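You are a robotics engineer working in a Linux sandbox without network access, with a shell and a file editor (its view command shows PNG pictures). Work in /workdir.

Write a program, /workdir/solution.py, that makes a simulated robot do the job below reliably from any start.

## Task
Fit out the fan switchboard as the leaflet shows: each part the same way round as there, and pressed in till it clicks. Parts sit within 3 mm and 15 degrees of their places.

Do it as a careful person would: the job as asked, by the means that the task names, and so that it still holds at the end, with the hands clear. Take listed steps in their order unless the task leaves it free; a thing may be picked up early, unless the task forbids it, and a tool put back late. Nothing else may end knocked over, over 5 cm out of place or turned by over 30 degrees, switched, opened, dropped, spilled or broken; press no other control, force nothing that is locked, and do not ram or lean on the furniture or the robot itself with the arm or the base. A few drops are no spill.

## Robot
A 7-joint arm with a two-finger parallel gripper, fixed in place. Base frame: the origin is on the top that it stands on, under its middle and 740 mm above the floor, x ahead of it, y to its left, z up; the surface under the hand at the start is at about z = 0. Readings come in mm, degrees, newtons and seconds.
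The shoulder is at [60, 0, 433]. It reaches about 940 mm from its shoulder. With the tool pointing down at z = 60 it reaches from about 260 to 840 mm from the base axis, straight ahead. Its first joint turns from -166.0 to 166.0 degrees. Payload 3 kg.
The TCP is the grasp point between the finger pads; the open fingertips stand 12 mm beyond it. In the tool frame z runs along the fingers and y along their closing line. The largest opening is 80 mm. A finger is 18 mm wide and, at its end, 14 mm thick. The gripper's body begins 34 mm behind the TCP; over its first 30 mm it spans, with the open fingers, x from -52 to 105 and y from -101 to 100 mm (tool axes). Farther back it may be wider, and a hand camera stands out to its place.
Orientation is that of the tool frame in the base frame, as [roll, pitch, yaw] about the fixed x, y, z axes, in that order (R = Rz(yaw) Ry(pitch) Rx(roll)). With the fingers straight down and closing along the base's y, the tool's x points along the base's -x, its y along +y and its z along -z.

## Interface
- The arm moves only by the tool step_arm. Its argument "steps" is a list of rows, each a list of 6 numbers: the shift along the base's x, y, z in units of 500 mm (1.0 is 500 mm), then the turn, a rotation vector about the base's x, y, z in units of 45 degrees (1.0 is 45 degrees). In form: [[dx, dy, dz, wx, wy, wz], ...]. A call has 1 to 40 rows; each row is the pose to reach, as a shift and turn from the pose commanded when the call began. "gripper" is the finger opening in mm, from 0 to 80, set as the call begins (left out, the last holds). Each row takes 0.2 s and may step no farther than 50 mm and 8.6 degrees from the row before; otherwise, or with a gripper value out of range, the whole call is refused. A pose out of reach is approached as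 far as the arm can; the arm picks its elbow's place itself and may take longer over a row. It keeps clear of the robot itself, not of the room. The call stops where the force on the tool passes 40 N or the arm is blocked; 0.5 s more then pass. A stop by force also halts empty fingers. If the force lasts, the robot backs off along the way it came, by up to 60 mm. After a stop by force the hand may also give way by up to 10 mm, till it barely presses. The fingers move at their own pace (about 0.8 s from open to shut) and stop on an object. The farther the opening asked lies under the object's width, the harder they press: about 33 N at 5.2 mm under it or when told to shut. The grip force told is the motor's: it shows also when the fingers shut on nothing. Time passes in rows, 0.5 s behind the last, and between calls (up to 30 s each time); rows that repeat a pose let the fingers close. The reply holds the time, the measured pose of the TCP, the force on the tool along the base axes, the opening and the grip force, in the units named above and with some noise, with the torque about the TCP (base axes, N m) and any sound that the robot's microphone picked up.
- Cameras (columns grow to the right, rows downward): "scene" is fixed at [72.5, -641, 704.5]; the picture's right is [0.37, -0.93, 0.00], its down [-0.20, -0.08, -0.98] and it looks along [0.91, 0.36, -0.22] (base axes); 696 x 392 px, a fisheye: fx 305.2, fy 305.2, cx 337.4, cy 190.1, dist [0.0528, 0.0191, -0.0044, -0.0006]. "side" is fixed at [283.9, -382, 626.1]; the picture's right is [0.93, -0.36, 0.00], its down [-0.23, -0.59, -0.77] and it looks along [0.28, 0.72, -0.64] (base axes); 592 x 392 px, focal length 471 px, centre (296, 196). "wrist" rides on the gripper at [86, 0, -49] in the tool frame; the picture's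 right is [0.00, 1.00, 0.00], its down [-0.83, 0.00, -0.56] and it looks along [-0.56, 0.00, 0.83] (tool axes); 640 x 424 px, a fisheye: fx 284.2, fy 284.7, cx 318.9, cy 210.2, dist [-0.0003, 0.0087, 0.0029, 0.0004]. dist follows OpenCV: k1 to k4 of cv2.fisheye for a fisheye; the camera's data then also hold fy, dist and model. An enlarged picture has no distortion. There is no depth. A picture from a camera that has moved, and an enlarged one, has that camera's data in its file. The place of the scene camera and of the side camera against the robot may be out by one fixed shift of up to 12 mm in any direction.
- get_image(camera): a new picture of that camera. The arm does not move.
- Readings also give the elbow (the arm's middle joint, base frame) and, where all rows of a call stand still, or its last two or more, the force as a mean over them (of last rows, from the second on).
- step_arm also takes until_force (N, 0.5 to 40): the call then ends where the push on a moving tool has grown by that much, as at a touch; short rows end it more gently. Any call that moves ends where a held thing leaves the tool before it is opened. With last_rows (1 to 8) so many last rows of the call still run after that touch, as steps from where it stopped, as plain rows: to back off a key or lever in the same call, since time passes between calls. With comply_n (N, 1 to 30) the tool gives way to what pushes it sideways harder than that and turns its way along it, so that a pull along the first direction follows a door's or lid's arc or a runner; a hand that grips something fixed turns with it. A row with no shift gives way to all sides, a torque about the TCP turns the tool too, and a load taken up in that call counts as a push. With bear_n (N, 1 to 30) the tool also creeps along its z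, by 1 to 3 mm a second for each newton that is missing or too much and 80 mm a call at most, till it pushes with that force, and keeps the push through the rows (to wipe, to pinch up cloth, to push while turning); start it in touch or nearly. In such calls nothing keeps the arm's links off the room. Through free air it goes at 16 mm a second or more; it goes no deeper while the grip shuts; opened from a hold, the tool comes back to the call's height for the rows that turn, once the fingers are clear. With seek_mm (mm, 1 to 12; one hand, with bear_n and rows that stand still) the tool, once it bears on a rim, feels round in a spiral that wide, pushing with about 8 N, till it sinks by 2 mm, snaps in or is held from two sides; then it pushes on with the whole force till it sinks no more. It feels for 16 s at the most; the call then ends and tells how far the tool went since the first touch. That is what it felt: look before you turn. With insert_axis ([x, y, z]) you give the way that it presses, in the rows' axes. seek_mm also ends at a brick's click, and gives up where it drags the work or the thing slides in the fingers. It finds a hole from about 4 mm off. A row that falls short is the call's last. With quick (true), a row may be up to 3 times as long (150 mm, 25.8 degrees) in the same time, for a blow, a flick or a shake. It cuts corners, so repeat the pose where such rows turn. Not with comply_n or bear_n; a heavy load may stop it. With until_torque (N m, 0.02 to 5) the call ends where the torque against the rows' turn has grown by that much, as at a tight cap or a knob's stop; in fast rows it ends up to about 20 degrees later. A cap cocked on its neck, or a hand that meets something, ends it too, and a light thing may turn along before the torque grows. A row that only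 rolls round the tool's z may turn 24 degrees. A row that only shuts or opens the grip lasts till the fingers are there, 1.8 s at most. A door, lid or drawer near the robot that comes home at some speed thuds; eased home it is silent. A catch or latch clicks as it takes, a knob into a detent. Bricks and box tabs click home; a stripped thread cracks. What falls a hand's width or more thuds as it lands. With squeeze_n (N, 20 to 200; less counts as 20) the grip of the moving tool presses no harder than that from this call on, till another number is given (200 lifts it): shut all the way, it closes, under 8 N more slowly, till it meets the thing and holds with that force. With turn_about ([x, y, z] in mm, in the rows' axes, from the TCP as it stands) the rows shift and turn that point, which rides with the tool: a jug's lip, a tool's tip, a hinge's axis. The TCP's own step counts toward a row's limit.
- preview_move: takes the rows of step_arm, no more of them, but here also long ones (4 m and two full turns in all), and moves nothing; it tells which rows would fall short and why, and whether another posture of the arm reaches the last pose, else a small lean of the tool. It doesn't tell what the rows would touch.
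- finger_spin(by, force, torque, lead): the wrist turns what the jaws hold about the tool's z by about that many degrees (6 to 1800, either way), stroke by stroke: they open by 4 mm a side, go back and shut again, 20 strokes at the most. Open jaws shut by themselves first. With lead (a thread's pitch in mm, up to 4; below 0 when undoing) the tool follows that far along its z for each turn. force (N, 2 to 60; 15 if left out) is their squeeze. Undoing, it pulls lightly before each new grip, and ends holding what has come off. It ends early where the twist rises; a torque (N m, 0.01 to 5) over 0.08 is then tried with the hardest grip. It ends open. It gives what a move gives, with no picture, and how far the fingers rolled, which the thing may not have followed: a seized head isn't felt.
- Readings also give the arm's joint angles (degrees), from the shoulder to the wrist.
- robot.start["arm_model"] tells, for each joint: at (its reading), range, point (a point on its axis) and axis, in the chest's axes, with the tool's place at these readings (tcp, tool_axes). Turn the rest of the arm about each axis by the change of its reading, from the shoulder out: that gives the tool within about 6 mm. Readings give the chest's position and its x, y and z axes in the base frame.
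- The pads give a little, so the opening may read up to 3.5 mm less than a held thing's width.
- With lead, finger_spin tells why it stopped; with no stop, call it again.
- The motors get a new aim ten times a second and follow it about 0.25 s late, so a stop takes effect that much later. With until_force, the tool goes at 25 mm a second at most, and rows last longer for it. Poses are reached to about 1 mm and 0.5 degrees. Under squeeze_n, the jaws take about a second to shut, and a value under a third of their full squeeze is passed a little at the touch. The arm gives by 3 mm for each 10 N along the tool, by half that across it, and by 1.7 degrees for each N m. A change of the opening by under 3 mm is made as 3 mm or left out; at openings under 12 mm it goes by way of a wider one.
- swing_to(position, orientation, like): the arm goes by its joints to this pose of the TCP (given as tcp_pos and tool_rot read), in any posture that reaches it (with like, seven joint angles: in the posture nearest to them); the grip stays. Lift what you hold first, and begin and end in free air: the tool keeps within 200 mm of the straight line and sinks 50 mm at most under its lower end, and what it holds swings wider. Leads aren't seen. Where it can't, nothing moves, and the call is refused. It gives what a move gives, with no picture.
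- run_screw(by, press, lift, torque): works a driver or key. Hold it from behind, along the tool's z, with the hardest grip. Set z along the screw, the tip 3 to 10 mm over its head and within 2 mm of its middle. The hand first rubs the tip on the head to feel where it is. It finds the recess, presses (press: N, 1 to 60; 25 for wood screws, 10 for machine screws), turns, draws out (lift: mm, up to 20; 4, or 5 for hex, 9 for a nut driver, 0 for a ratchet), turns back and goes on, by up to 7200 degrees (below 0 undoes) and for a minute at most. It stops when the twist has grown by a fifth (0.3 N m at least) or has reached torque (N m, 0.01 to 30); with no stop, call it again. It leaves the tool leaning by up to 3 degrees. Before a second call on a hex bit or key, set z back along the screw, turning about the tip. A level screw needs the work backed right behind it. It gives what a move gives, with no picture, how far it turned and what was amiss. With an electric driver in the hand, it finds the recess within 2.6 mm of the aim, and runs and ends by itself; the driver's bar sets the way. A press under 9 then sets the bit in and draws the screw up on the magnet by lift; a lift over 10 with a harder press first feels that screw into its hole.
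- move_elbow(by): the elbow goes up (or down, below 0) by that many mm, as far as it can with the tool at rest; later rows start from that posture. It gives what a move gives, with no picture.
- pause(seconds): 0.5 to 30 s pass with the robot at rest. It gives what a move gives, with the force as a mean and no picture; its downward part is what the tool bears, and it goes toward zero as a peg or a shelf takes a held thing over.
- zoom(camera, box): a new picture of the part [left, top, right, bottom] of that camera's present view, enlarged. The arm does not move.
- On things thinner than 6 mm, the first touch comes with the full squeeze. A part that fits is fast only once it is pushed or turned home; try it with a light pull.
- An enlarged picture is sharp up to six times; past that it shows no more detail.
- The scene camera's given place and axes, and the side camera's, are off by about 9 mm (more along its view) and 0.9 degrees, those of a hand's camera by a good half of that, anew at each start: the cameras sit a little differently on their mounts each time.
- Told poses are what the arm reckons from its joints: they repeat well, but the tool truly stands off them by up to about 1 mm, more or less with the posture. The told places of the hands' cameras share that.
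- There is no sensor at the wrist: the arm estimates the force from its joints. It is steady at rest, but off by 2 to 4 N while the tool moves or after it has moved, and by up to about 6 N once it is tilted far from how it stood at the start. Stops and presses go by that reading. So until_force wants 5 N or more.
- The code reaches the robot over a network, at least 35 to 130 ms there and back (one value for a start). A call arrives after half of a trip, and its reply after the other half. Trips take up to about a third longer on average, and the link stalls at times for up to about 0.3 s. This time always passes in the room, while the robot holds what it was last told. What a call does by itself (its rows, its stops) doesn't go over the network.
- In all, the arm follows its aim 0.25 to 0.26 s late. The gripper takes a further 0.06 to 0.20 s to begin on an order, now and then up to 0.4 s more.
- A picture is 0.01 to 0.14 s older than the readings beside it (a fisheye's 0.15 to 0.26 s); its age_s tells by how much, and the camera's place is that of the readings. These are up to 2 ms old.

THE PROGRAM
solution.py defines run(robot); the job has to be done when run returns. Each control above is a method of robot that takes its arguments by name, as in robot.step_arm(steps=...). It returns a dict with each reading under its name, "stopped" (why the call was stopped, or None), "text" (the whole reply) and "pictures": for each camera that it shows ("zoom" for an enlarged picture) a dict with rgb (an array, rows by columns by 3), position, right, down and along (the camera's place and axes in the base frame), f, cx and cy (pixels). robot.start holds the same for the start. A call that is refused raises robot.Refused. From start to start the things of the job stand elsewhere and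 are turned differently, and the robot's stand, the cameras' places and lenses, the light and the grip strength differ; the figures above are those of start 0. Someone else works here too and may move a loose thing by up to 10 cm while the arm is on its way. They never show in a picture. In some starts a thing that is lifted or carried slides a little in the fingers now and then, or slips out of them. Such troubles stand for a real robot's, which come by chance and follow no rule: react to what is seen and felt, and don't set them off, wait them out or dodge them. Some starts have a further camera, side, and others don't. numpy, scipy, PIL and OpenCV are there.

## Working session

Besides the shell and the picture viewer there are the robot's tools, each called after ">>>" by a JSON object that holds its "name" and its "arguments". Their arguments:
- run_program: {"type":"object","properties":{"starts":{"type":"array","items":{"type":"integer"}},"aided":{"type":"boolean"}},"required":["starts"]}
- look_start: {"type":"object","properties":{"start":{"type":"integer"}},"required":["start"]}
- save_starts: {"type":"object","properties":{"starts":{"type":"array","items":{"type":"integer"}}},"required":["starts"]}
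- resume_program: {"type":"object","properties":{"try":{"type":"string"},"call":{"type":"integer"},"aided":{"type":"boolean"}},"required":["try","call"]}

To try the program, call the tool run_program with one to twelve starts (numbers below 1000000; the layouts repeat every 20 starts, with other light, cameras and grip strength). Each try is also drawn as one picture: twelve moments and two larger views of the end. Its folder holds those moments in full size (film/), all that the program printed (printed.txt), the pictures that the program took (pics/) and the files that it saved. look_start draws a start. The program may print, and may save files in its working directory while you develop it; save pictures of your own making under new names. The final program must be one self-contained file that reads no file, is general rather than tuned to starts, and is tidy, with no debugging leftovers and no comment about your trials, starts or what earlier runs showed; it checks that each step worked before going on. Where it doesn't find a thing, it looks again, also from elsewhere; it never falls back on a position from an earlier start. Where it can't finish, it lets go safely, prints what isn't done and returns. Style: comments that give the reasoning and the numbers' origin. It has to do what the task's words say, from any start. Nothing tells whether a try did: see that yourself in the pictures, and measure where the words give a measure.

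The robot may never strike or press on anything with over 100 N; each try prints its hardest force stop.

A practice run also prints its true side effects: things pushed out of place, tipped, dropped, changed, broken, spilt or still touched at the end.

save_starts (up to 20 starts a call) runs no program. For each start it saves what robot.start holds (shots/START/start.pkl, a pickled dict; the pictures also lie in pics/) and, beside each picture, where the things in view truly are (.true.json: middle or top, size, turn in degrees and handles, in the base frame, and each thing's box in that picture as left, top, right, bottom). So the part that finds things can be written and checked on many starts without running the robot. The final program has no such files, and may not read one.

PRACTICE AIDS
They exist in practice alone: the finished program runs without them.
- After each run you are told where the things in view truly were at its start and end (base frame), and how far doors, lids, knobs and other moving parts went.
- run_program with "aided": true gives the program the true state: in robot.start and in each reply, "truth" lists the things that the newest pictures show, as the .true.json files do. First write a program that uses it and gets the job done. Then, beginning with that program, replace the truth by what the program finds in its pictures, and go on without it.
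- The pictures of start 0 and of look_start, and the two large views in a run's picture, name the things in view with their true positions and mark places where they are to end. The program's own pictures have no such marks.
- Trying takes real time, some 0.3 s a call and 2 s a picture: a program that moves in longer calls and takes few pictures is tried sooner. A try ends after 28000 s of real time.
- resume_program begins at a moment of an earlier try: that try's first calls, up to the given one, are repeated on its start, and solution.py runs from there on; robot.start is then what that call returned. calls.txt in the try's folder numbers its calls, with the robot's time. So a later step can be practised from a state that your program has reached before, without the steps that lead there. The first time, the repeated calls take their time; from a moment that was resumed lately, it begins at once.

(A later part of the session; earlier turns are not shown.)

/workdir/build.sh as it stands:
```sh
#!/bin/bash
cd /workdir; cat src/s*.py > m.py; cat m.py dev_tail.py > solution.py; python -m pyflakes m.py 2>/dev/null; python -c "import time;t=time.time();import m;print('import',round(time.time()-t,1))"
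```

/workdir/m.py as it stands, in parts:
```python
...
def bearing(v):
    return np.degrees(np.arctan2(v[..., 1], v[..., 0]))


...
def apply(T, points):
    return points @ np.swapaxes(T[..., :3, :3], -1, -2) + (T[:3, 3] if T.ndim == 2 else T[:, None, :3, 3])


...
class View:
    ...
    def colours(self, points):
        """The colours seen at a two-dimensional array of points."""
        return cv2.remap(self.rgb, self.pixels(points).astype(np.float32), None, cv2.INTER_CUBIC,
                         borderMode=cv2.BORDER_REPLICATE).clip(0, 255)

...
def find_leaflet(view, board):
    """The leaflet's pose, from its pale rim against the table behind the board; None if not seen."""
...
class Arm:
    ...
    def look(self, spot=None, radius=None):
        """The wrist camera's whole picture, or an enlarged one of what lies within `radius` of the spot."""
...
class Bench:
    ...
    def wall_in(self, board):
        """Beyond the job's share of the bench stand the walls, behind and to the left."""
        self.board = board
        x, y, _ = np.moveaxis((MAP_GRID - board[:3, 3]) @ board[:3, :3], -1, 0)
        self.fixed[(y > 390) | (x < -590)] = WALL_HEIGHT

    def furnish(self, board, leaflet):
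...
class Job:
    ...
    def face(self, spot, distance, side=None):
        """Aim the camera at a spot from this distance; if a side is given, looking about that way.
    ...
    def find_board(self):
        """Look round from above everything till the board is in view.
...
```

View /workdir/runs/041_start4025/film.png

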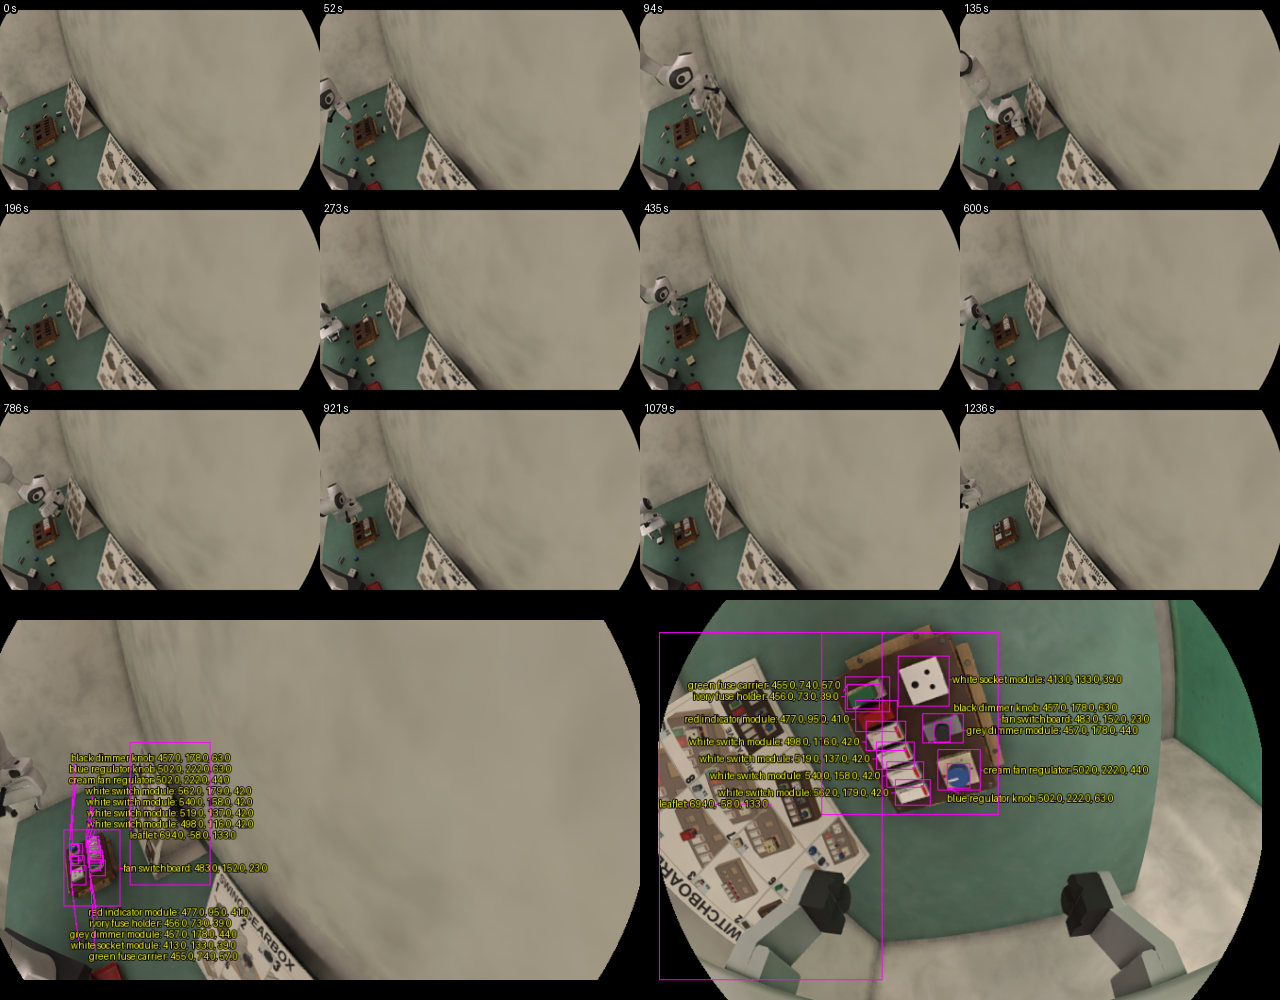

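```bash
cd /workdir; ls -la v | head -40; grep -n "^STEPS" -B8 -A16 src/s2_models.py
```

```text
total 23628
drwxr-xr-x  2 agent agent    4096 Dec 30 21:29 .
drwxr-xr-x 19 agent agent    4096 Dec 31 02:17 ..
-rw-r--r--  1 agent agent 1356201 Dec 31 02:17 a.png
-rw-r--r--  1 agent agent   40480 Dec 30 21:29 b.png
-rw-r--r--  1 agent agent   42593 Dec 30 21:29 c1.pkl
-rw-r--r--  1 agent agent   49837 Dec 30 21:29 c2.pkl
-rw-r--r--  1 agent agent  665568 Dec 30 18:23 elbow.npy
-rw-r--r--  1 agent agent 2740493 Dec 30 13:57 knobs.pkl
-rw-r--r--  1 agent agent   21003 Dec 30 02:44 map0.png
-rw-r--r--  1 agent agent   19293 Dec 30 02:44 map3.png
-rw-r--r--  1 agent agent   19560 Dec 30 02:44 map4.png
-rw-r--r--  1 agent agent 3131343 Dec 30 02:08 sheet_scene0.png
-rw-r--r--  1 agent agent 3136550 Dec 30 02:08 sheet_scene1.png
-rw-r--r--  1 agent agent 3344484 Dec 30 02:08 sheet_side0.png
-rw-r--r--  1 agent agent 3153885 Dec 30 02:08 sheet_side1.png
-rw-r--r--  1 agent agent 3231687 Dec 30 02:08 sheet_wrist0.png
-rw-r--r--  1 agent agent 3203588 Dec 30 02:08 sheet_wrist1.png
87-               for size, at in ((9, (0, 10.8)), (6.5, (-9.2, -7.4)), (6.5, (9.2, -7.4)))])
88-BLACK_KNOB = Kind('black dimmer knob', [drum(18, 0, 16, 'dark', 1.0)], 6, 10, ANY_TURN)
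89-BLUE_KNOB = Kind('blue regulator knob', [drum(29, 0, 16, 'blue', 1.0)], 6, 10, ANY_TURN,
90-                 [block(3, 13.5, 16.55, 16.6, 'white', at=(0, 6.75))])
91-
92-# The leaflet's steps in their order, with the place of each part's foot in the board's
93-# frame: origin on the table under its middle, x to the right as in the leaflet, y toward
94-# the row of switches. The last entry is the step whose part carries this one.
95:STEPS = [(SWITCH, (-75, 36, 24), None), (SWITCH, (-45, 36, 24), None), (SWITCH, (-15, 36, 24), None),
96-         (SWITCH, (15, 36, 24), None), (INDICATOR, (45, 36, 24), None), (HOLDER, (75, 36, 24), None),
97-         (CARRIER, (75, 36, 44), 5), (REGULATOR, (-63, -36, 24), None), (DIMMER, (0, -36, 24), None),
98-         (SOCKET, (63, -36, 24), None), (BLACK_KNOB, (0, -36, 54), 8), (BLUE_KNOB, (-63, -36, 54), 7)]
99-KINDS = list(dict.fromkeys(kind for kind, _, _ in STEPS))
100-
101-BOARD_TOP = 44
102-BOX = block(220, 160, 0, BOARD_TOP, 'wood')
103-CLEATS = [block(256, 122, 0, 11), block(182, 196, 0, 11)]
104-# The sharp lines on the board's top: its rim and its holes, each 0.6 wider than the body it takes.
105-BOARD_LINES = [block(216, 156, BOARD_TOP - 0.05, BOARD_TOP)] + [
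106-    block(np.ptp(kind.solids[0].corners[:, 0]) + 0.6, 39.6, BOARD_TOP, BOARD_TOP + 0.05, at=place[:2])
107-    for kind, place, base in STEPS if base is None]
108-
109-# The leaflet leans back at 60 degrees on a prop; its frame's origin is the middle of its front edge.
110-LEAFLET_WIDTH, LEAFLET_DEPTH, LEAFLET_HEIGHT, LEAFLET_SLOPE = 420, 193, 265, np.tan(np.radians(60))
111-LEAFLET = Solid([(x, y, z) for x in (-LEAFLET_WIDTH / 2, LEAFLET_WIDTH / 2)
```

```bash
cd /workdir; cat > solution.py <<'E'
import sys
sys.path.insert(0,'/workdir')
from m import *
def run(robot):
    job=Job(robot); arm=job.arm; bench=job.bench
    view,board=job.find_board(); bench.wall_in(board)
    job.face(apply(board,100*Y),500,bearing(board[:3,1]))
    leaflet=find_leaflet(arm.look(),board); bench.furnish(board,leaflet)
    mid=apply(leaflet,np.array([0,76,132.]))
    v=arm.look(mid,250)
    u,w=np.meshgrid(np.linspace(-215,215,860),np.linspace(310,-5,630))
    P=apply(leaflet,np.stack([u,w*.5,w*.866],-1).reshape(-1,3))
    cv2.imwrite('leaf.png',v.colours(P).reshape(630,860,3)[:,:,::-1].clip(0,255).astype(np.uint8))
E
echo ok
```

```text
ok
```

>>> {"name": "run_program", "arguments": {"starts": [4025,4048]}}

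```text
start 4025: the program crashed; ended at 14 s after 10 calls; force stops 0; side effects: none; picture: runs/042_start4025/film.png
truly, at the start (base frame, mm): white switch module middle [755.0, 381.0, 11.0], turned -102.0 degrees; white switch module middle [674.0, 145.0, 11.0], turned -154.0 degrees; white switch module middle [409.0, 346.0, 11.0], turned 93.0 degrees; white switch module middle [535.0, 5.0, 11.0], turned 123.0 degrees; red indicator module middle [490.0, 367.0, 11.0], turned 155.0 degrees; ivory fuse holder middle [627.0, 272.0, 11.0], turned 86.0 degrees; cream fan regulator middle [293.0, -41.0, 20.0], turned 53.0 degrees; grey dimmer module middle [234.0, 195.0, 11.0], turned 93.0 degrees; white socket module middle [185.0, 38.0, 15.0], turned -87.0 degrees; green fuse carrier middle [382.0, 263.0, 8.0], turned -35.0 degrees; blue regulator knob middle [281.0, 88.0, 8.0], turned 5.0 degrees; black dimmer knob middle [219.0, -86.0, 8.0], turned 83.0 degrees; fan switchboard middle [483.0, 153.0, 23.0], turned -135.0 degrees
truly, at the end (base frame, mm): white switch module middle [755.0, 381.0, 11.0], turned -102.0 degrees; white switch module middle [674.0, 145.0, 11.0], turned -154.0 degrees; white switch module middle [409.0, 346.0, 11.0], turned 93.0 degrees; white switch module middle [535.0, 5.0, 11.0], turned 123.0 degrees; red indicator module middle [490.0, 367.0, 11.0], turned 155.0 degrees; ivory fuse holder middle [627.0, 272.0, 11.0], turned 86.0 degrees; cream fan regulator middle [293.0, -41.0, 20.0], turned 53.0 degrees; grey dimmer module middle [234.0, 195.0, 11.0], turned 93.0 degrees; white socket module middle [185.0, 38.0, 15.0], turned -87.0 degrees; green fuse carrier middle [382.0, 263.0, 8.0], turned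 -35.0 degrees; blue regulator knob middle [281.0, 88.0, 8.0], turned 5.0 degrees; black dimmer knob middle [219.0, -86.0, 8.0], turned 83.0 degrees; fan switchboard middle [483.0, 153.0, 23.0], turned -135.0 degrees
Traceback (most recent call last):
  File "solution.py", line 13, in run
    cv2.imwrite('leaf.png',v.colours(P).reshape(630,860,3)[:,:,::-1].clip(0,255).astype(np.uint8))
                           ~~~~~~~~~^^^
  File "/workdir/m.py", line 394, in colours
    return cv2.remap(self.rgb, self.pixels(points).astype(np.float32), None, cv2.INTER_CUBIC,
           ~~~~~~~~~^^^^^^^^^^^^^^^^^^^^^^^^^^^^^^^^^^^^^^^^^^^^^^^^^^^^^^^^^^^^^^^^^^^^^^^^^
cv2.error: OpenCV(4.12.0) /io/opencv/modules/imgproc/src/imgwarp.cpp:1713: error: (-215:Assertion failed) dst.cols < SHRT_MAX && dst.rows < SHRT_MAX && src.cols < SHRT_MAX && src.rows < SHRT_MAX in function 'remap'

start 4048: the program crashed; ended at 16 s after 14 calls; force stops 0; side effects: none; picture: runs/042_start4048/film.png
truly, at the start (base frame, mm): white switch module middle [660.0, -230.0, 11.0], turned 5.0 degrees; white switch module middle [426.0, -155.0, 11.0], turned 57.0 degrees; white switch module middle [244.0, -171.0, 11.0], turned -108.0 degrees; white switch module middle [502.0, -439.0, 11.0], turned -55.0 degrees; red indicator module middle [692.0, -386.0, 11.0], turned 76.0 degrees; ivory fuse holder middle [534.0, -359.0, 11.0], turned 34.0 degrees; cream fan regulator middle [8.0, -225.0, 20.0], turned 8.0 degrees; grey dimmer module middle [393.0, -432.0, 11.0], turned 33.0 degrees; white socket module middle [137.0, -366.0, 15.0], turned 154.0 degrees; green fuse carrier middle [646.0, -295.0, 8.0], turned -78.0 degrees; blue regulator knob middle [34.0, -428.0, 8.0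], turned -19.0 degrees; black dimmer knob middle [62.0, -265.0, 8.0], turned 104.0 degrees; leaflet middle [350.0, -582.0, 133.0], turned 180.0 degrees; fan switchboard middle [350.0, -283.0, 23.0], turned 180.0 degrees; red scrap tray middle [-115.0, -253.0, 12.0], turned 180.0 degrees
truly, at the end (base frame, mm): white switch module middle [660.0, -230.0, 11.0], turned 5.0 degrees; white switch module middle [426.0, -155.0, 11.0], turned 57.0 degrees; white switch module middle [244.0, -171.0, 11.0], turned -108.0 degrees; white switch module middle [502.0, -439.0, 11.0], turned -55.0 degrees; red indicator module middle [692.0, -386.0, 11.0], turned 76.0 degrees; ivory fuse holder middle [534.0, -359.0, 11.0], turned 34.0 degrees; cream fan regulator middle [8.0, -225.0, 20.0], turned 8.0 degrees; grey dimmer module middle [393.0, -432.0, 11.0], turned 33.0 degrees; white socket module middle [137.0, -366.0, 15.0], turned 154.0 degrees; green fuse carrier middle [646.0, -295.0, 8.0], turned -78.0 degrees; blue regulator knob middle [34.0, -428.0, 8.0], turned -19.0 degrees; black dimmer knob middle [62.0, -265.0, 8.0], turned 104.0 degrees; fan switchboard middle [350.0, -283.0, 23.0], turned 180.0 degrees
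Traceback (most recent call last):
  File "solution.py", line 13, in run
    cv2.imwrite('leaf.png',v.colours(P).reshape(630,860,3)[:,:,::-1].clip(0,255).astype(np.uint8))
                           ~~~~~~~~~^^^
  File "/workdir/m.py", line 394, in colours
    return cv2.remap(self.rgb, self.pixels(points).astype(np.float32), None, cv2.INTER_CUBIC,
           ~~~~~~~~~^^^^^^^^^^^^^^^^^^^^^^^^^^^^^^^^^^^^^^^^^^^^^^^^^^^^^^^^^^^^^^^^^^^^^^^^^
cv2.error: OpenCV(4.12.0) /io/opencv/modules/imgproc/src/imgwarp.cpp:1713: error: (-215:Assertion failed) dst.cols < SHRT_MAX && dst.rows < SHRT_MAX && src.cols < SHRT_MAX && src.rows < SHRT_MAX in function 'remap'
```

```bash
cd /workdir; ./build.sh; python - <<'E'
import cv2,numpy as np,glob
ims=[cv2.imread(f) for f in sorted(glob.glob('runs/042_*/leaf.png'))]
cv2.imwrite('v/a.png',np.hstack(ims))
E
```

```text
import 0.4Traceback (most recent call last):
  File "<stdin>", line 3, in <module>
    return _nx.concatenate(arrs, 1, dtype=dtype, casting=casting)
           ~~~~~~~~~~~~~~~^^^^^^^^^^^^^^^^^^^^^^^^^^^^^^^^^^^^^^^
ValueError: need at least one array to concatenate
```

View /workdir/v/a.png

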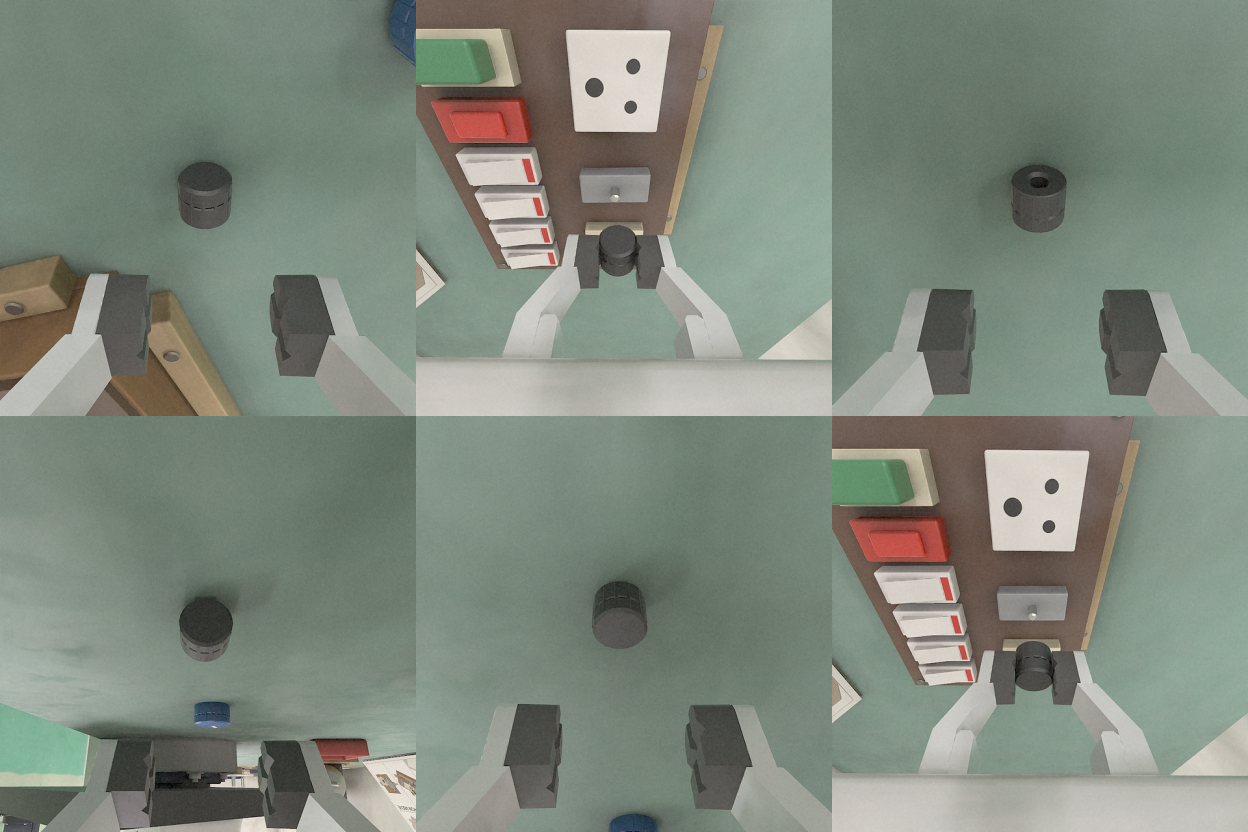

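```bash
cd /workdir; ls runs/042_start4025/pics | tail -4; python - <<'E'
import cv2,numpy as np,glob,json
from m import *
ims=[]
for d in sorted(glob.glob('runs/042_*')):
    f=sorted(glob.glob(d+'/pics/*zoom*.png'))[-1]
    im=cv2.imread(f); ims.append(cv2.resize(cv2.rotate(im,cv2.ROTATE_180),(800,800),interpolation=cv2.INTER_CUBIC))
cv2.imwrite('v/a.png',np.hstack(ims))
E
tail -c 300 solution.py
```

```text
011_wrist.json
011_wrist.png
012_zoom.json
012_zoom.png
ne, lambda b, r, s, v, kind, spot, reach, *a: _log('      fallen', _R.n, kind.name, reach, None if r is None else _pp(inverse(b.board) @ r)))
if _os.path.exists('/workdir/stop.txt'): Job.assemble = lambda j: _print('survey only:', len(j.bench.loose), 'parts, lost', [k.name for k in j.bench.lost()])
```

View /workdir/v/a.png

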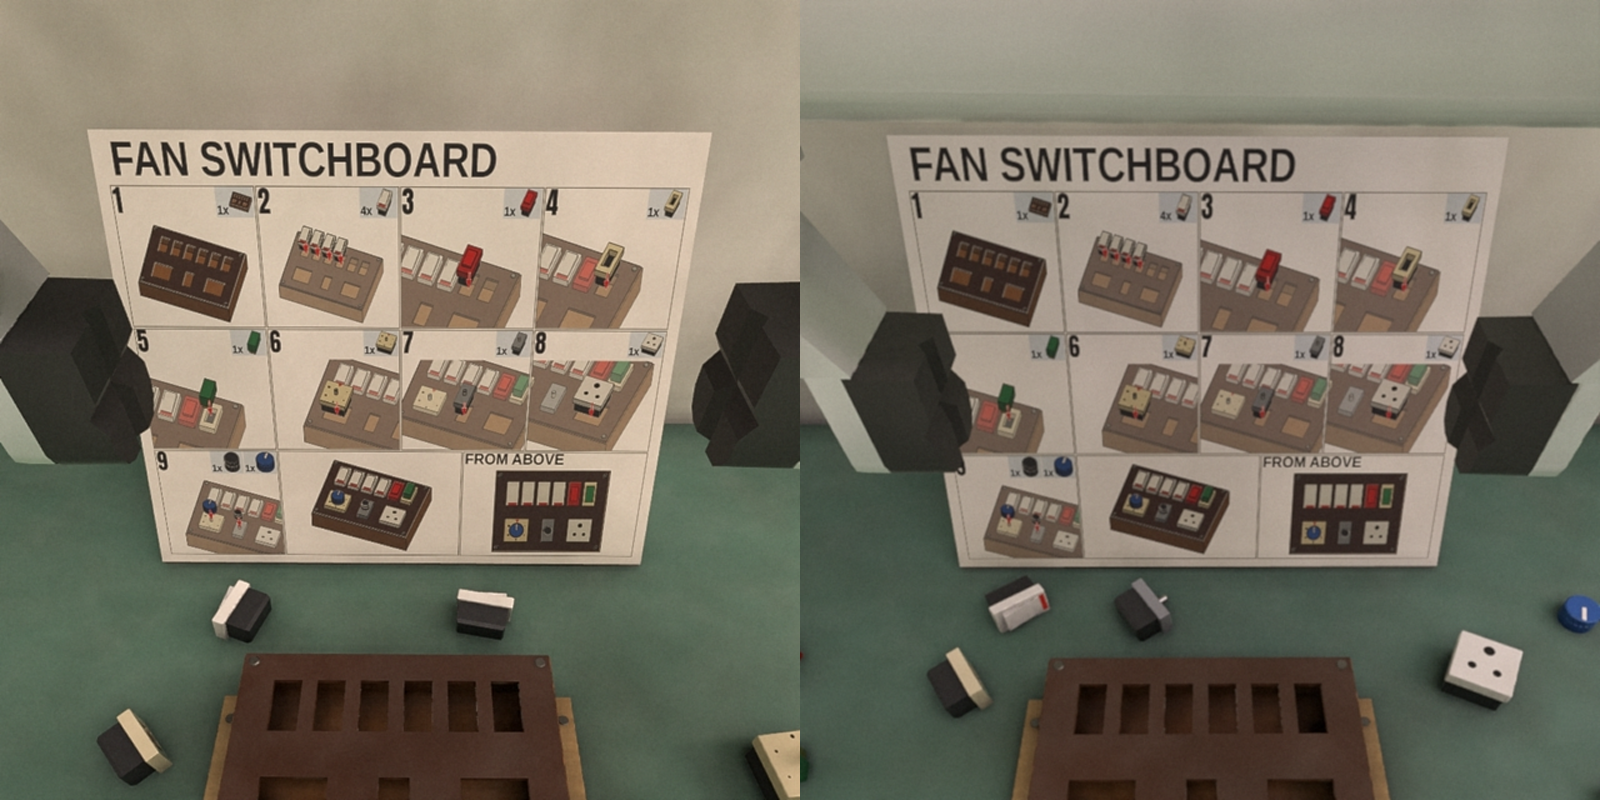

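>>> {"name": "run_program", "arguments": {"starts": [5001,5024,5046,5069,5090,5115,5137,5158,5179,5183,5208,5222]}}

```text
start 5001: the program ran to its end; ended at 1340 s after 768 calls; force stops 0; side effects: none; picture: runs/043_start5001/film.png
truly, at the start (base frame, mm): white switch module middle [294.0, 187.0, 11.0], turned 58.0 degrees; white switch module middle [458.0, 388.0, 11.0], turned -138.0 degrees; white switch module middle [726.0, 267.0, 11.0], turned -163.0 degrees; white switch module middle [569.0, 394.0, 11.0], turned -27.0 degrees; red indicator module middle [657.0, 469.0, 11.0], turned 45.0 degrees; ivory fuse holder middle [680.0, 336.0, 11.0], turned 11.0 degrees; cream fan regulator middle [651.0, 120.0, 20.0], turned -32.0 degrees; grey dimmer module middle [462.0, -64.0, 11.0], turned -34.0 degrees; white socket module middle [414.0, 315.0, 15.0], turned -37.0 degrees; green fuse carrier middle [827.0, 342.0, 8.0], turned 75.0 degrees; blue regulator knob middle [367.0, 251.0, 8.0], turned 15.0 degrees; black dimmer knob middle [560.0, 8.0, 8.0], turned -22.0 degrees; leaflet middle [711.0, -41.0, 133.0], turned -135.0 degrees; fan switchboard middle [518.0, 189.0, 23.0], turned -135.0 degrees; red scrap tray middle [168.0, -119.0, 12.0], turned -135.0 degrees
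truly, at the end (base frame, mm): white switch module middle [597.0, 217.0, 42.0], turned -135.0 degrees; white switch module middle [576.0, 196.0, 42.0], turned -135.0 degrees; white switch module middle [534.0, 153.0, 42.0], turned -136.0 degrees; white switch module middle [555.0, 174.0, 42.0], turned -135.0 degrees; red indicator module middle [512.0, 132.0, 41.0], turned 45.0 degrees; ivory fuse holder middle [491.0, 111.0, 39.0], turned 45.0 degrees; cream fan regulator middle [538.0, 259.0, 44.0], turned -136.0 degrees; grey dimmer module middle [493.0, 215.0, 44.0], turned 46.0 degrees; white socket module middle [449.0, 171.0, 39.0], turned -135.0 degrees; green fuse carrier middle [491.0, 111.0, 57.0], turned -136.0 degrees; blue regulator knob middle [538.0, 259.0, 63.0], turned -136.0 degrees; black dimmer knob middle [493.0, 215.0, 63.0], turned 23.0 degrees; fan switchboard middle [519.0, 189.0, 23.0], turned -135.0 degrees; leaflet middle [711.0, -41.0, 133.0], turned -135.0 degrees
Step 1: the arm stopped in row 17: the held thing left the tool.
Step 7: the green fuse carrier cannot be got at.
Step 9: the arm stopped in row 3: the held thing left the tool.
All parts are fitted.
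calls 768 cpu 123

start 5024: the program ran to its end; ended at 1155 s after 686 calls; force stops 0; side effects: none; picture: runs/043_start5024/film.png
truly, at the start (base frame, mm): white switch module middle [451.0, -72.0, 11.0], turned 46.0 degrees; white switch module middle [27.0, -199.0, 11.0], turned -127.0 degrees; white switch module middle [425.0, -367.0, 11.0], turned 168.0 degrees; white switch module middle [276.0, -91.0, 11.0], turned 99.0 degrees; red indicator module middle [381.0, -179.0, 11.0], turned -145.0 degrees; ivory fuse holder middle [295.0, -10.0, 11.0], turned -108.0 degrees; cream fan regulator middle [138.0, -665.0, 20.0], turned 69.0 degrees; grey dimmer module middle [456.0, -667.0, 11.0], turned 102.0 degrees; white socket module middle [370.0, -525.0, 15.0], turned 119.0 degrees; green fuse carrier middle [95.0, -383.0, 8.0], turned 29.0 degrees; blue regulator knob middle [252.0, -652.0, 8.0], turned -8.0 degrees; black dimmer knob middle [202.0, -553.0, 8.0], turned 68.0 degrees; fan switchboard middle [283.0, -350.0, 23.0], turned -90.0 degrees; leaflet middle [570.0, -340.0, 133.0], turned -91.0 degrees
truly, at the end (base frame, mm): white switch module middle [318.0, -334.0, 42.0], turned -90.0 degrees; white switch module middle [318.0, -274.0, 42.0], turned -90.0 degrees; white switch module middle [318.0, -364.0, 42.0], turned -90.0 degrees; white switch module middle [318.0, -304.0, 42.0], turned -90.0 degrees; red indicator module middle [318.0, -394.0, 41.0], turned 90.0 degrees; ivory fuse holder middle [318.0, -424.0, 39.0], turned -90.0 degrees; cream fan regulator middle [246.0, -286.0, 44.0], turned -90.0 degrees; grey dimmer module middle [246.0, -349.0, 44.0], turned 90.0 degrees; white socket module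 middle [246.0, -412.0, 39.0], turned -90.0 degrees; green fuse carrier middle [318.0, -424.0, 57.0], turned -90.0 degrees; blue regulator knob middle [246.0, -286.0, 63.0], turned -90.0 degrees; black dimmer knob middle [246.0, -349.0, 63.0], turned 157.0 degrees; fan switchboard middle [282.0, -349.0, 23.0], turned -90.0 degrees; leaflet middle [570.0, -340.0, 133.0], turned -91.0 degrees
All parts are fitted.
calls 686 cpu 87

start 5046: the program ran to its end; ended at 1224 s after 701 calls; force stops 0; side effects: none; picture: runs/043_start5046/film.png
truly, at the start (base frame, mm): white switch module middle [700.0, 118.0, 11.0], turned 106.0 degrees; white switch module middle [469.0, 279.0, 11.0], turned 63.0 degrees; white switch module middle [501.0, 357.0, 11.0], turned -44.0 degrees; white switch module middle [674.0, 253.0, 11.0], turned 114.0 degrees; red indicator module middle [538.0, 423.0, 11.0], turned 0.0 degrees; ivory fuse holder middle [605.0, 340.0, 11.0], turned -138.0 degrees; cream fan regulator middle [299.0, 178.0, 20.0], turned -72.0 degrees; grey dimmer module middle [517.0, -69.0, 11.0], turned 133.0 degrees; white socket module middle [586.0, 11.0, 15.0], turned 48.0 degrees; green fuse carrier middle [750.0, 181.0, 8.0], turned 103.0 degrees; blue regulator knob middle [345.0, 51.0, 8.0], turned 158.0 degrees; black dimmer knob middle [346.0, -10.0, 8.0], turned -135.0 degrees
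truly, at the end (base frame, mm): white switch module middle [554.0, 104.0, 42.0], turned -134.0 degrees; white switch module middle [596.0, 147.0, 42.0], turned -135.0 degrees; white switch module middle [575.0, 125.0, 42.0], turned -134.0 degrees; white switch module middle [533.0, 83.0, 42.0], turned -135.0 degrees; red indicator module middle [512.0, 61.0, 41.0], turned -134.0 degrees; ivory fuse holder middle [491.0, 40.0, 39.0], turned 45.0 degrees; cream fan regulator middle [537.0, 189.0, 44.0], turned -135.0 degrees; grey dimmer module middle [492.0, 144.0, 44.0], turned 45.0 degrees; white socket module middle [448.0, 99.0, 39.0], turned -135.0 degrees; green fuse carrier middle [491.0, 40.0, 57.0], turned 45.0 degrees; blue regulator knob middle [537.0, 189.0, 63.0], turned -135.0 degrees; black dimmer knob middle [492.0, 144.0, 63.0], turned 152.0 degrees; fan switchboard middle [518.0, 119.0, 23.0], turned -135.0 degrees; leaflet middle [692.0, -113.0, 133.0], turned -132.0 degrees
All parts are fitted.
calls 701 cpu 81

start 5069: the program ran to its end; ended at 1211 s after 690 calls; force stops 0; side effects: none; picture: runs/043_start5069/film.png
truly, at the start (base frame, mm): white switch module middle [741.0, 87.0, 11.0], turned 109.0 degrees; white switch module middle [707.0, 232.0, 11.0], turned 64.0 degrees; white switch module middle [703.0, 368.0, 11.0], turned 87.0 degrees; white switch module middle [445.0, 331.0, 11.0], turned 39.0 degrees; red indicator module middle [584.0, 330.0, 11.0], turned -145.0 degrees; ivory fuse holder middle [584.0, 512.0, 11.0], turned 65.0 degrees; cream fan regulator middle [311.0, 264.0, 20.0], turned 89.0 degrees; grey dimmer module middle [255.0, 95.0, 11.0], turned 43.0 degrees; white socket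 module middle [233.0, 182.0, 15.0], turned 110.0 degrees; green fuse carrier middle [624.0, 97.0, 8.0], turned 4.0 degrees; blue regulator knob middle [442.0, -97.0, 8.0], turned -177.0 degrees; black dimmer knob middle [234.0, -123.0, 8.0], turned -98.0 degrees; fan switchboard middle [448.0, 118.0, 23.0], turned -135.0 degrees
truly, at the end (base frame, mm): white switch module middle [504.0, 124.0, 42.0], turned -134.0 degrees; white switch module middle [483.0, 103.0, 42.0], turned -134.0 degrees; white switch module middle [462.0, 82.0, 42.0], turned -134.0 degrees; white switch module middle [525.0, 146.0, 42.0], turned -134.0 degrees; red indicator module middle [441.0, 61.0, 41.0], turned 45.0 degrees; ivory fuse holder middle [420.0, 39.0, 39.0], turned 45.0 degrees; cream fan regulator middle [466.0, 188.0, 44.0], turned -135.0 degrees; grey dimmer module middle [421.0, 143.0, 44.0], turned 46.0 degrees; white socket module middle [377.0, 98.0, 39.0], turned -135.0 degrees; green fuse carrier middle [420.0, 39.0, 57.0], turned -135.0 degrees; blue regulator knob middle [466.0, 188.0, 63.0], turned -134.0 degrees; black dimmer knob middle [421.0, 143.0, 63.0], turned -142.0 degrees; fan switchboard middle [447.0, 118.0, 23.0], turned -135.0 degrees; leaflet middle [606.0, -144.0, 133.0], turned -135.0 degrees
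All parts are fitted.
calls 690 cpu 90

start 5090: the program ran to its end; ended at 1464 s after 869 calls; force stops 1, the hardest at 57 N; side effects: none; picture: runs/043_start5090/film.png
truly, at the start (base frame, mm): white switch module middle [577.0, 179.0, 11.0], turned 21.0 degrees; white switch module middle [318.0, 87.0, 11.0], turned 106.0 degrees; white switch module middle [597.0, 384.0, 11.0], turned 103.0 degrees; white switch module middle [786.0, 317.0, 11.0], turned 170.0 degrees; red indicator module middle [408.0, 241.0, 11.0], turned 79.0 degrees; ivory fuse holder middle [342.0, 281.0, 11.0], turned 154.0 degrees; cream fan regulator middle [255.0, 133.0, 20.0], turned -123.0 degrees; grey dimmer module middle [310.0, -96.0, 11.0], turned -146.0 degrees; white socket module middle [549.0, -61.0, 15.0], turned -62.0 degrees; green fuse carrier middle [634.0, 81.0, 8.0], turned 159.0 degrees; blue regulator knob middle [261.0, -281.0, 8.0], turned 34.0 degrees; black dimmer knob middle [342.0, -179.0, 8.0], turned -3.0 degrees; leaflet middle [650.0, -168.0, 133.0], turned -135.0 degrees; fan switchboard middle [448.0, 47.0, 23.0], turned -135.0 degrees; red scrap tray middle [98.0, -260.0, 12.0], turned -135.0 degrees
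truly, at the end (base frame, mm): white switch module middle [504.0, 54.0, 42.0], turned -134.0 degrees; white switch module middle [525.0, 75.0, 42.0], turned -134.0 degrees; white switch module middle [483.0, 33.0, 42.0], turned -134.0 degrees; white switch module middle [462.0, 11.0, 42.0], turned -135.0 degrees; red indicator module middle [441.0, -10.0, 41.0], turned 46.0 degrees; ivory fuse holder middle [420.0, -31.0, 39.0], turned 45.0 degrees; cream fan regulator middle [466.0, 117.0, 44.0], turned -135.0 degrees; grey dimmer module middle [421.0, 73.0, 44.0], turned -134.0 degrees; white socket module middle [377.0, 28.0, 39.0], turned -135.0 degrees; green fuse carrier middle [420.0, -32.0, 57.0], turned 45.0 degrees; blue regulator knob middle [466.0, 117.0, 63.0], turned -136.0 degrees; black dimmer knob middle [421.0, 73.0, 63.0], turned 13.0 degrees; fan switchboard middle [447.0, 47.0, 23.0], turned -135.0 degrees; leaflet middle [650.0, -168.0, 133.0], turned -135.0 degrees
Step 1: the arm stopped in row 4: the held thing left the tool.
Step 2: the arm stopped in row 13: the held thing left the tool.
Step 9: the arm stopped in row 8: the held thing left the tool.
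All parts are fitted.
calls 869 cpu 117

start 5115: the program ran to its end; ended at 1238 s after 747 calls; force stops 0; side effects: none; picture: runs/043_start5115/film.png
truly, at the start (base frame, mm): white switch module middle [304.0, 141.0, 11.0], turned 157.0 degrees; white switch module middle [462.0, 340.0, 11.0], turned -32.0 degrees; white switch module middle [640.0, 99.0, 11.0], turned 1.0 degrees; white switch module middle [424.0, 195.0, 11.0], turned 144.0 degrees; red indicator module middle [776.0, 105.0, 11.0], turned 172.0 degrees; ivory fuse holder middle [738.0, 279.0, 11.0], turned 129.0 degrees; cream fan regulator middle [342.0, -187.0, 20.0], turned 75.0 degrees; grey dimmer module middle [246.0, -160.0, 11.0], turned 148.0 degrees; white socket module middle [488.0, -110.0, 15.0], turned 167.0 degrees; green fuse carrier middle [578.0, 171.0, 8.0], turned 68.0 degrees; blue regulator knob middle [187.0, 109.0, 8.0], turned 139.0 degrees; black dimmer knob middle [195.0, -201.0, 8.0], turned -162.0 degrees; fan switchboard middle [448.0, 47.0, 23.0], turned -135.0 degrees; leaflet middle [659.0, -164.0, 133.0], turned -135.0 degrees
truly, at the end (base frame, mm): white switch module middle [525.0, 75.0, 42.0], turned -135.0 degrees; white switch module middle [483.0, 32.0, 42.0], turned -135.0 degrees; white switch module middle [461.0, 11.0, 42.0], turned -135.0 degrees; white switch module middle [504.0, 54.0, 42.0], turned -135.0 degrees; red indicator module middle [440.0, -10.0, 41.0], turned 45.0 degrees; ivory fuse holder middle [419.0, -31.0, 39.0], turned -135.0 degrees; cream fan regulator middle [466.0, 117.0, 44.0], turned -135.0 degrees; grey dimmer module middle [421.0, 73.0, 44.0], turned -134.0 degrees; white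 socket module middle [377.0, 28.0, 39.0], turned -135.0 degrees; green fuse carrier middle [419.0, -31.0, 57.0], turned -135.0 degrees; blue regulator knob middle [466.0, 117.0, 63.0], turned -132.0 degrees; black dimmer knob middle [421.0, 73.0, 63.0], turned -115.0 degrees; fan switchboard middle [447.0, 47.0, 23.0], turned -135.0 degrees; leaflet middle [659.0, -164.0, 133.0], turned -135.0 degrees
All parts are fitted.
calls 747 cpu 97

start 5137: the program ran to its end; ended at 1132 s after 687 calls; force stops 0; side effects: none; picture: runs/043_start5137/film.png
truly, at the start (base frame, mm): white switch module middle [59.0, 533.0, 11.0], turned -124.0 degrees; white switch module middle [243.0, 697.0, 11.0], turned 137.0 degrees; white switch module middle [151.0, 627.0, 11.0], turned -82.0 degrees; white switch module middle [321.0, 668.0, 11.0], turned 114.0 degrees; red indicator module middle [328.0, 761.0, 11.0], turned 152.0 degrees; ivory fuse holder middle [86.0, 742.0, 11.0], turned -146.0 degrees; cream fan regulator middle [219.0, 240.0, 20.0], turned -93.0 degrees; grey dimmer module middle [296.0, 178.0, 11.0], turned 168.0 degrees; white socket module middle [55.0, 306.0, 15.0], turned -28.0 degrees; green fuse carrier middle [247.0, 774.0, 8.0], turned 93.0 degrees; blue regulator knob middle [440.0, 125.0, 8.0], turned 129.0 degrees; black dimmer knob middle [44.0, 382.0, 8.0], turned 61.0 degrees; fan switchboard middle [233.0, 450.0, 23.0], turned -90.0 degrees; leaflet middle [513.0, 425.0, 133.0], turned -85.0 degrees
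truly, at the end (base frame, mm): white switch module middle [268.0, 524.0, 42.0], turned -90.0 degrees; white switch module middle [269.0, 434.0, 42.0], turned -89.0 degrees; white switch module middle [268.0, 494.0, 42.0], turned -90.0 degrees; white switch module middle [268.0, 464.0, 42.0], turned -89.0 degrees; red indicator module middle [268.0, 404.0, 41.0], turned 90.0 degrees; ivory fuse holder middle [268.0, 374.0, 39.0], turned 90.0 degrees; cream fan regulator middle [196.0, 512.0, 44.0], turned -90.0 degrees; grey dimmer module middle [196.0, 449.0, 44.0], turned 90.0 degrees; white socket module middle [196.0, 386.0, 39.0], turned -89.0 degrees; green fuse carrier middle [268.0, 374.0, 57.0], turned 91.0 degrees; blue regulator knob middle [196.0, 512.0, 63.0], turned -90.0 degrees; black dimmer knob middle [196.0, 449.0, 63.0], turned -89.0 degrees; fan switchboard middle [232.0, 449.0, 23.0], turned -90.0 degrees; leaflet middle [513.0, 425.0, 133.0], turned -85.0 degrees
Step 3: the arm stopped in row 18: the held thing left the tool.
All parts are fitted.
calls 687 cpu 85

start 5158: the program ran to its end; ended at 1272 s after 729 calls; force stops 0; side effects: none; picture: runs/043_start5158/film.png
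truly, at the start (base frame, mm): white switch module middle [429.0, -422.0, 11.0], turned -95.0 degrees; white switch module middle [412.0, -166.0, 11.0], turned 74.0 degrees; white switch module middle [577.0, -115.0, 11.0], turned 29.0 degrees; white switch module middle [659.0, -271.0, 11.0], turned -148.0 degrees; red indicator module middle [621.0, -480.0, 11.0], turned 179.0 degrees; ivory fuse holder middle [531.0, -366.0, 11.0], turned -97.0 degrees; cream fan regulator middle [175.0, -258.0, 20.0], turned -6.0 degrees; grey dimmer module middle [26.0, -216.0, 11.0], turned 48.0 degrees; white socket module middle [65.0, -464.0, 15.0], turned -127.0 degrees; green fuse carrier middle [547.0, -185.0, 8.0], turned -146.0 degrees; blue regulator knob middle [113.0, -330.0, 8.0], turned 132.0 degrees; black dimmer knob middle [221.0, -97.0, 8.0], turned -148.0 degrees; fan switchboard middle [350.0, -283.0, 23.0], turned 180.0 degrees; leaflet middle [337.0, -577.0, 133.0], turned -179.0 degrees
truly, at the end (base frame, mm): white switch module middle [365.0, -319.0, 42.0], turned -180.0 degrees; white switch module middle [425.0, -318.0, 42.0], turned -179.0 degrees; white switch module middle [395.0, -319.0, 42.0], turned -179.0 degrees; white switch module middle [335.0, -319.0, 42.0], turned -179.0 degrees; red indicator module middle [305.0, -320.0, 41.0], turned -179.0 degrees; ivory fuse holder middle [275.0, -320.0, 39.0], turned 1.0 degrees; cream fan regulator middle [413.0, -246.0, 44.0], turned -179.0 degrees; grey dimmer module middle [350.0, -247.0, 44.0], turned 1.0 degrees; white socket module middle [287.0, -248.0, 39.0], turned -180.0 degrees; green fuse carrier middle [275.0, -320.0, 57.0], turned -179.0 degrees; blue regulator knob middle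 [413.0, -246.0, 63.0], turned -180.0 degrees; black dimmer knob middle [350.0, -247.0, 63.0], turned -87.0 degrees; fan switchboard middle [350.0, -283.0, 23.0], turned -179.0 degrees; leaflet middle [337.0, -577.0, 133.0], turned -179.0 degrees
Step 8: the cream fan regulator is not where it was.
All parts are fitted.
calls 729 cpu 115

start 5179: the program ran to its end; ended at 1111 s after 650 calls; force stops 0; side effects: none; picture: runs/043_start5179/film.png
truly, at the start (base frame, mm): white switch module middle [673.0, 314.0, 11.0], turned 55.0 degrees; white switch module middle [639.0, 93.0, 11.0], turned 134.0 degrees; white switch module middle [532.0, 362.0, 11.0], turned -43.0 degrees; white switch module middle [689.0, 222.0, 11.0], turned -32.0 degrees; red indicator module middle [638.0, 399.0, 11.0], turned 89.0 degrees; ivory fuse holder middle [775.0, 275.0, 11.0], turned 105.0 degrees; cream fan regulator middle [336.0, -74.0, 20.0], turned -38.0 degrees; grey dimmer module middle [270.0, 135.0, 11.0], turned 87.0 degrees; white socket module middle [439.0, -81.0, 15.0], turned -125.0 degrees; green fuse carrier middle [726.0, 406.0, 8.0], turned -173.0 degrees; blue regulator knob middle [566.0, 33.0, 8.0], turned -40.0 degrees; black dimmer knob middle [491.0, -48.0, 8.0], turned 49.0 degrees; leaflet middle [638.0, -113.0, 133.0], turned -135.0 degrees; fan switchboard middle [448.0, 118.0, 23.0], turned -135.0 degrees
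truly, at the end (base frame, mm): white switch module middle [463.0, 82.0, 42.0], turned -135.0 degrees; white switch module middle [526.0, 146.0, 42.0], turned -135.0 degrees; white switch module middle [505.0, 124.0, 42.0], turned -135.0 degrees; white switch module middle [484.0, 103.0, 42.0], turned -134.0 degrees; red indicator module middle [442.0, 60.0, 41.0], turned 45.0 degrees; ivory fuse holder middle [420.0, 39.0, 39.0], turned -135.0 degrees; cream fan regulator middle [467.0, 188.0, 44.0], turned -135.0 degrees; grey dimmer module middle [422.0, 143.0, 44.0], turned 46.0 degrees; white socket module middle [378.0, 99.0, 39.0], turned -135.0 degrees; green fuse carrier middle [421.0, 39.0, 58.0], turned 45.0 degrees; blue regulator knob middle [467.0, 188.0, 63.0], turned -137.0 degrees; black dimmer knob middle [422.0, 143.0, 63.0], turned 94.0 degrees; fan switchboard middle [448.0, 118.0, 23.0], turned -135.0 degrees; leaflet middle [638.0, -113.0, 133.0], turned -135.0 degrees
All parts are fitted.
calls 650 cpu 72

start 5183: the program ran to its end; ended at 1282 s after 737 calls; force stops 0; side effects: none; picture: runs/043_start5183/film.png
truly, at the start (base frame, mm): white switch module middle [363.0, 641.0, 11.0], turned 94.0 degrees; white switch module middle [50.0, 580.0, 11.0], turned -164.0 degrees; white switch module middle [375.0, 695.0, 11.0], turned -87.0 degrees; white switch module middle [238.0, 728.0, 11.0], turned 144.0 degrees; red indicator module middle [487.0, 710.0, 11.0], turned 26.0 degrees; ivory fuse holder middle [271.0, 611.0, 11.0], turned 31.0 degrees; cream fan regulator middle [410.0, 310.0, 20.0], turned -18.0 degrees; grey dimmer module middle [137.0, 391.0, 11.0], turned -24.0 degrees; white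 socket module middle [327.0, 269.0, 15.0], turned -120.0 degrees; green fuse carrier middle [158.0, 794.0, 8.0], turned 34.0 degrees; blue regulator knob middle [153.0, 256.0, 8.0], turned 77.0 degrees; black dimmer knob middle [176.0, 90.0, 8.0], turned -70.0 degrees; fan switchboard middle [283.0, 450.0, 23.0], turned -90.0 degrees; leaflet middle [567.0, 396.0, 133.0], turned -94.0 degrees
truly, at the end (base frame, mm): white switch module middle [319.0, 495.0, 42.0], turned -90.0 degrees; white switch module middle [318.0, 525.0, 42.0], turned -89.0 degrees; white switch module middle [319.0, 435.0, 42.0], turned -89.0 degrees; white switch module middle [319.0, 465.0, 42.0], turned -90.0 degrees; red indicator module middle [320.0, 405.0, 41.0], turned 90.0 degrees; ivory fuse holder middle [320.0, 375.0, 39.0], turned 91.0 degrees; cream fan regulator middle [246.0, 512.0, 44.0], turned -89.0 degrees; grey dimmer module middle [247.0, 449.0, 44.0], turned -89.0 degrees; white socket module middle [248.0, 386.0, 39.0], turned -90.0 degrees; green fuse carrier middle [320.0, 375.0, 57.0], turned 90.0 degrees; blue regulator knob middle [246.0, 512.0, 63.0], turned -91.0 degrees; black dimmer knob middle [247.0, 449.0, 63.0], turned 52.0 degrees; fan switchboard middle [283.0, 450.0, 23.0], turned -89.0 degrees; leaflet middle [567.0, 396.0, 133.0], turned -94.0 degrees
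All parts are fitted.
calls 737 cpu 98

start 5208: the program ran to its end; ended at 1317 s after 774 calls; force stops 0; side effects: none; picture: runs/043_start5208/film.png
truly, at the start (base frame, mm): white switch module middle [660.0, -230.0, 11.0], turned 5.0 degrees; white switch module middle [426.0, -155.0, 11.0], turned 57.0 degrees; white switch module middle [244.0, -171.0, 11.0], turned -108.0 degrees; white switch module middle [502.0, -439.0, 11.0], turned -55.0 degrees; red indicator module middle [692.0, -386.0, 11.0], turned 76.0 degrees; ivory fuse holder middle [534.0, -359.0, 11.0], turned 34.0 degrees; cream fan regulator middle [8.0, -225.0, 20.0], turned 8.0 degrees; grey dimmer module middle [393.0, -432.0, 11.0], turned 33.0 degrees; white socket module middle [137.0, -366.0, 15.0], turned 154.0 degrees; green fuse carrier middle [646.0, -295.0, 8.0], turned -78.0 degrees; blue regulator knob middle [34.0, -428.0, 8.0], turned -19.0 degrees; black dimmer knob middle [62.0, -265.0, 8.0], turned 104.0 degrees; red scrap tray middle [-115.0, -253.0, 12.0], turned 180.0 degrees; leaflet middle [350.0, -582.0, 133.0], turned 180.0 degrees; fan switchboard middle [350.0, -283.0, 23.0], turned 180.0 degrees
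truly, at the end (base frame, mm): white switch module middle [334.0, -320.0, 42.0], turned 180.0 degrees; white switch module middle [394.0, -319.0, 42.0], turned 180.0 degrees; white switch module middle [424.0, -319.0, 42.0], turned 180.0 degrees; white switch module middle [364.0, -319.0, 42.0], turned 180.0 degrees; red indicator module middle [304.0, -319.0, 41.0], turned 0.0 degrees; ivory fuse holder middle [274.0, -319.0, 39.0], turned 0.0 degrees; cream fan regulator middle [412.0, -248.0, 44.0], turned 179.0 degrees; grey dimmer module middle [349.0, -247.0, 44.0], turned -180.0 degrees; white socket module middle [286.0, -247.0, 39.0], turned 180.0 degrees; green fuse carrier middle [274.0, -319.0, 57.0], turned 1.0 degrees; blue regulator knob middle [412.0, -248.0, 63.0], turned 179.0 degrees; black dimmer knob middle [349.0, -247.0, 63.0], turned 133.0 degrees; fan switchboard middle [349.0, -283.0, 23.0], turned 180.0 degrees; leaflet middle [350.0, -582.0, 133.0], turned 180.0 degrees
Step 1: the part in view is the black dimmer knob.
Step 11: there is no way to carry the part on.
All parts are fitted.
calls 774 cpu 113

start 5222: the program ran to its end; ended at 1343 s after 776 calls; force stops 0; side effects: none; picture: runs/043_start5222/film.png
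truly, at the start (base frame, mm): white switch module middle [723.0, 190.0, 11.0], turned -72.0 degrees; white switch module middle [802.0, 325.0, 11.0], turned -152.0 degrees; white switch module middle [510.0, 350.0, 11.0], turned 82.0 degrees; white switch module middle [398.0, 321.0, 11.0], turned -132.0 degrees; red indicator module middle [361.0, 241.0, 11.0], turned 121.0 degrees; ivory fuse holder middle [629.0, 340.0, 11.0], turned -68.0 degrees; cream fan regulator middle [286.0, 120.0, 20.0], turned -92.0 degrees; grey dimmer module middle [285.0, -79.0, 11.0], turned 64.0 degrees; white socket module middle [313.0, 30.0, 15.0], turned 144.0 degrees; green fuse carrier middle [455.0, 430.0, 8.0], turned 107.0 degrees; blue regulator knob middle [212.0, 75.0, 8.0], turned 36.0 degrees; black dimmer knob middle [421.0, -25.0, 8.0], turned 16.0 degrees; fan switchboard middle [483.0, 153.0, 23.0], turned -135.0 degrees; leaflet middle [592.0, -75.0, 133.0], turned -130.0 degrees
truly, at the end (base frame, mm): white switch module middle [519.0, 140.0, 42.0], turned -135.0 degrees; white switch module middle [497.0, 119.0, 42.0], turned -135.0 degrees; white switch module middle [540.0, 161.0, 42.0], turned -135.0 degrees; white switch module middle [561.0, 182.0, 42.0], turned -134.0 degrees; red indicator module middle [476.0, 97.0, 41.0], turned -135.0 degrees; ivory fuse holder middle [455.0, 76.0, 39.0], turned 45.0 degrees; cream fan regulator middle [502.0, 225.0, 44.0], turned -135.0 degrees; grey dimmer module middle [457.0, 180.0, 44.0], turned -135.0 degrees; white socket module middle [413.0, 135.0, 39.0], turned -135.0 degrees; green fuse carrier middle [455.0, 76.0, 57.0], turned -134.0 degrees; blue regulator knob middle [502.0, 225.0, 63.0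], turned -136.0 degrees; black dimmer knob middle [457.0, 180.0, 63.0], turned 93.0 degrees; fan switchboard middle [483.0, 155.0, 23.0], turned -135.0 degrees; leaflet middle [592.0, -75.0, 133.0], turned -130.0 degrees
Step 1: the arm stopped in row 7: the held thing left the tool.
Step 9: the arm stopped in row 14: the held thing left the tool.
Step 9: the grey dimmer is not in the fingers as planned.
All parts are fitted.
calls 776 cpu 98
```

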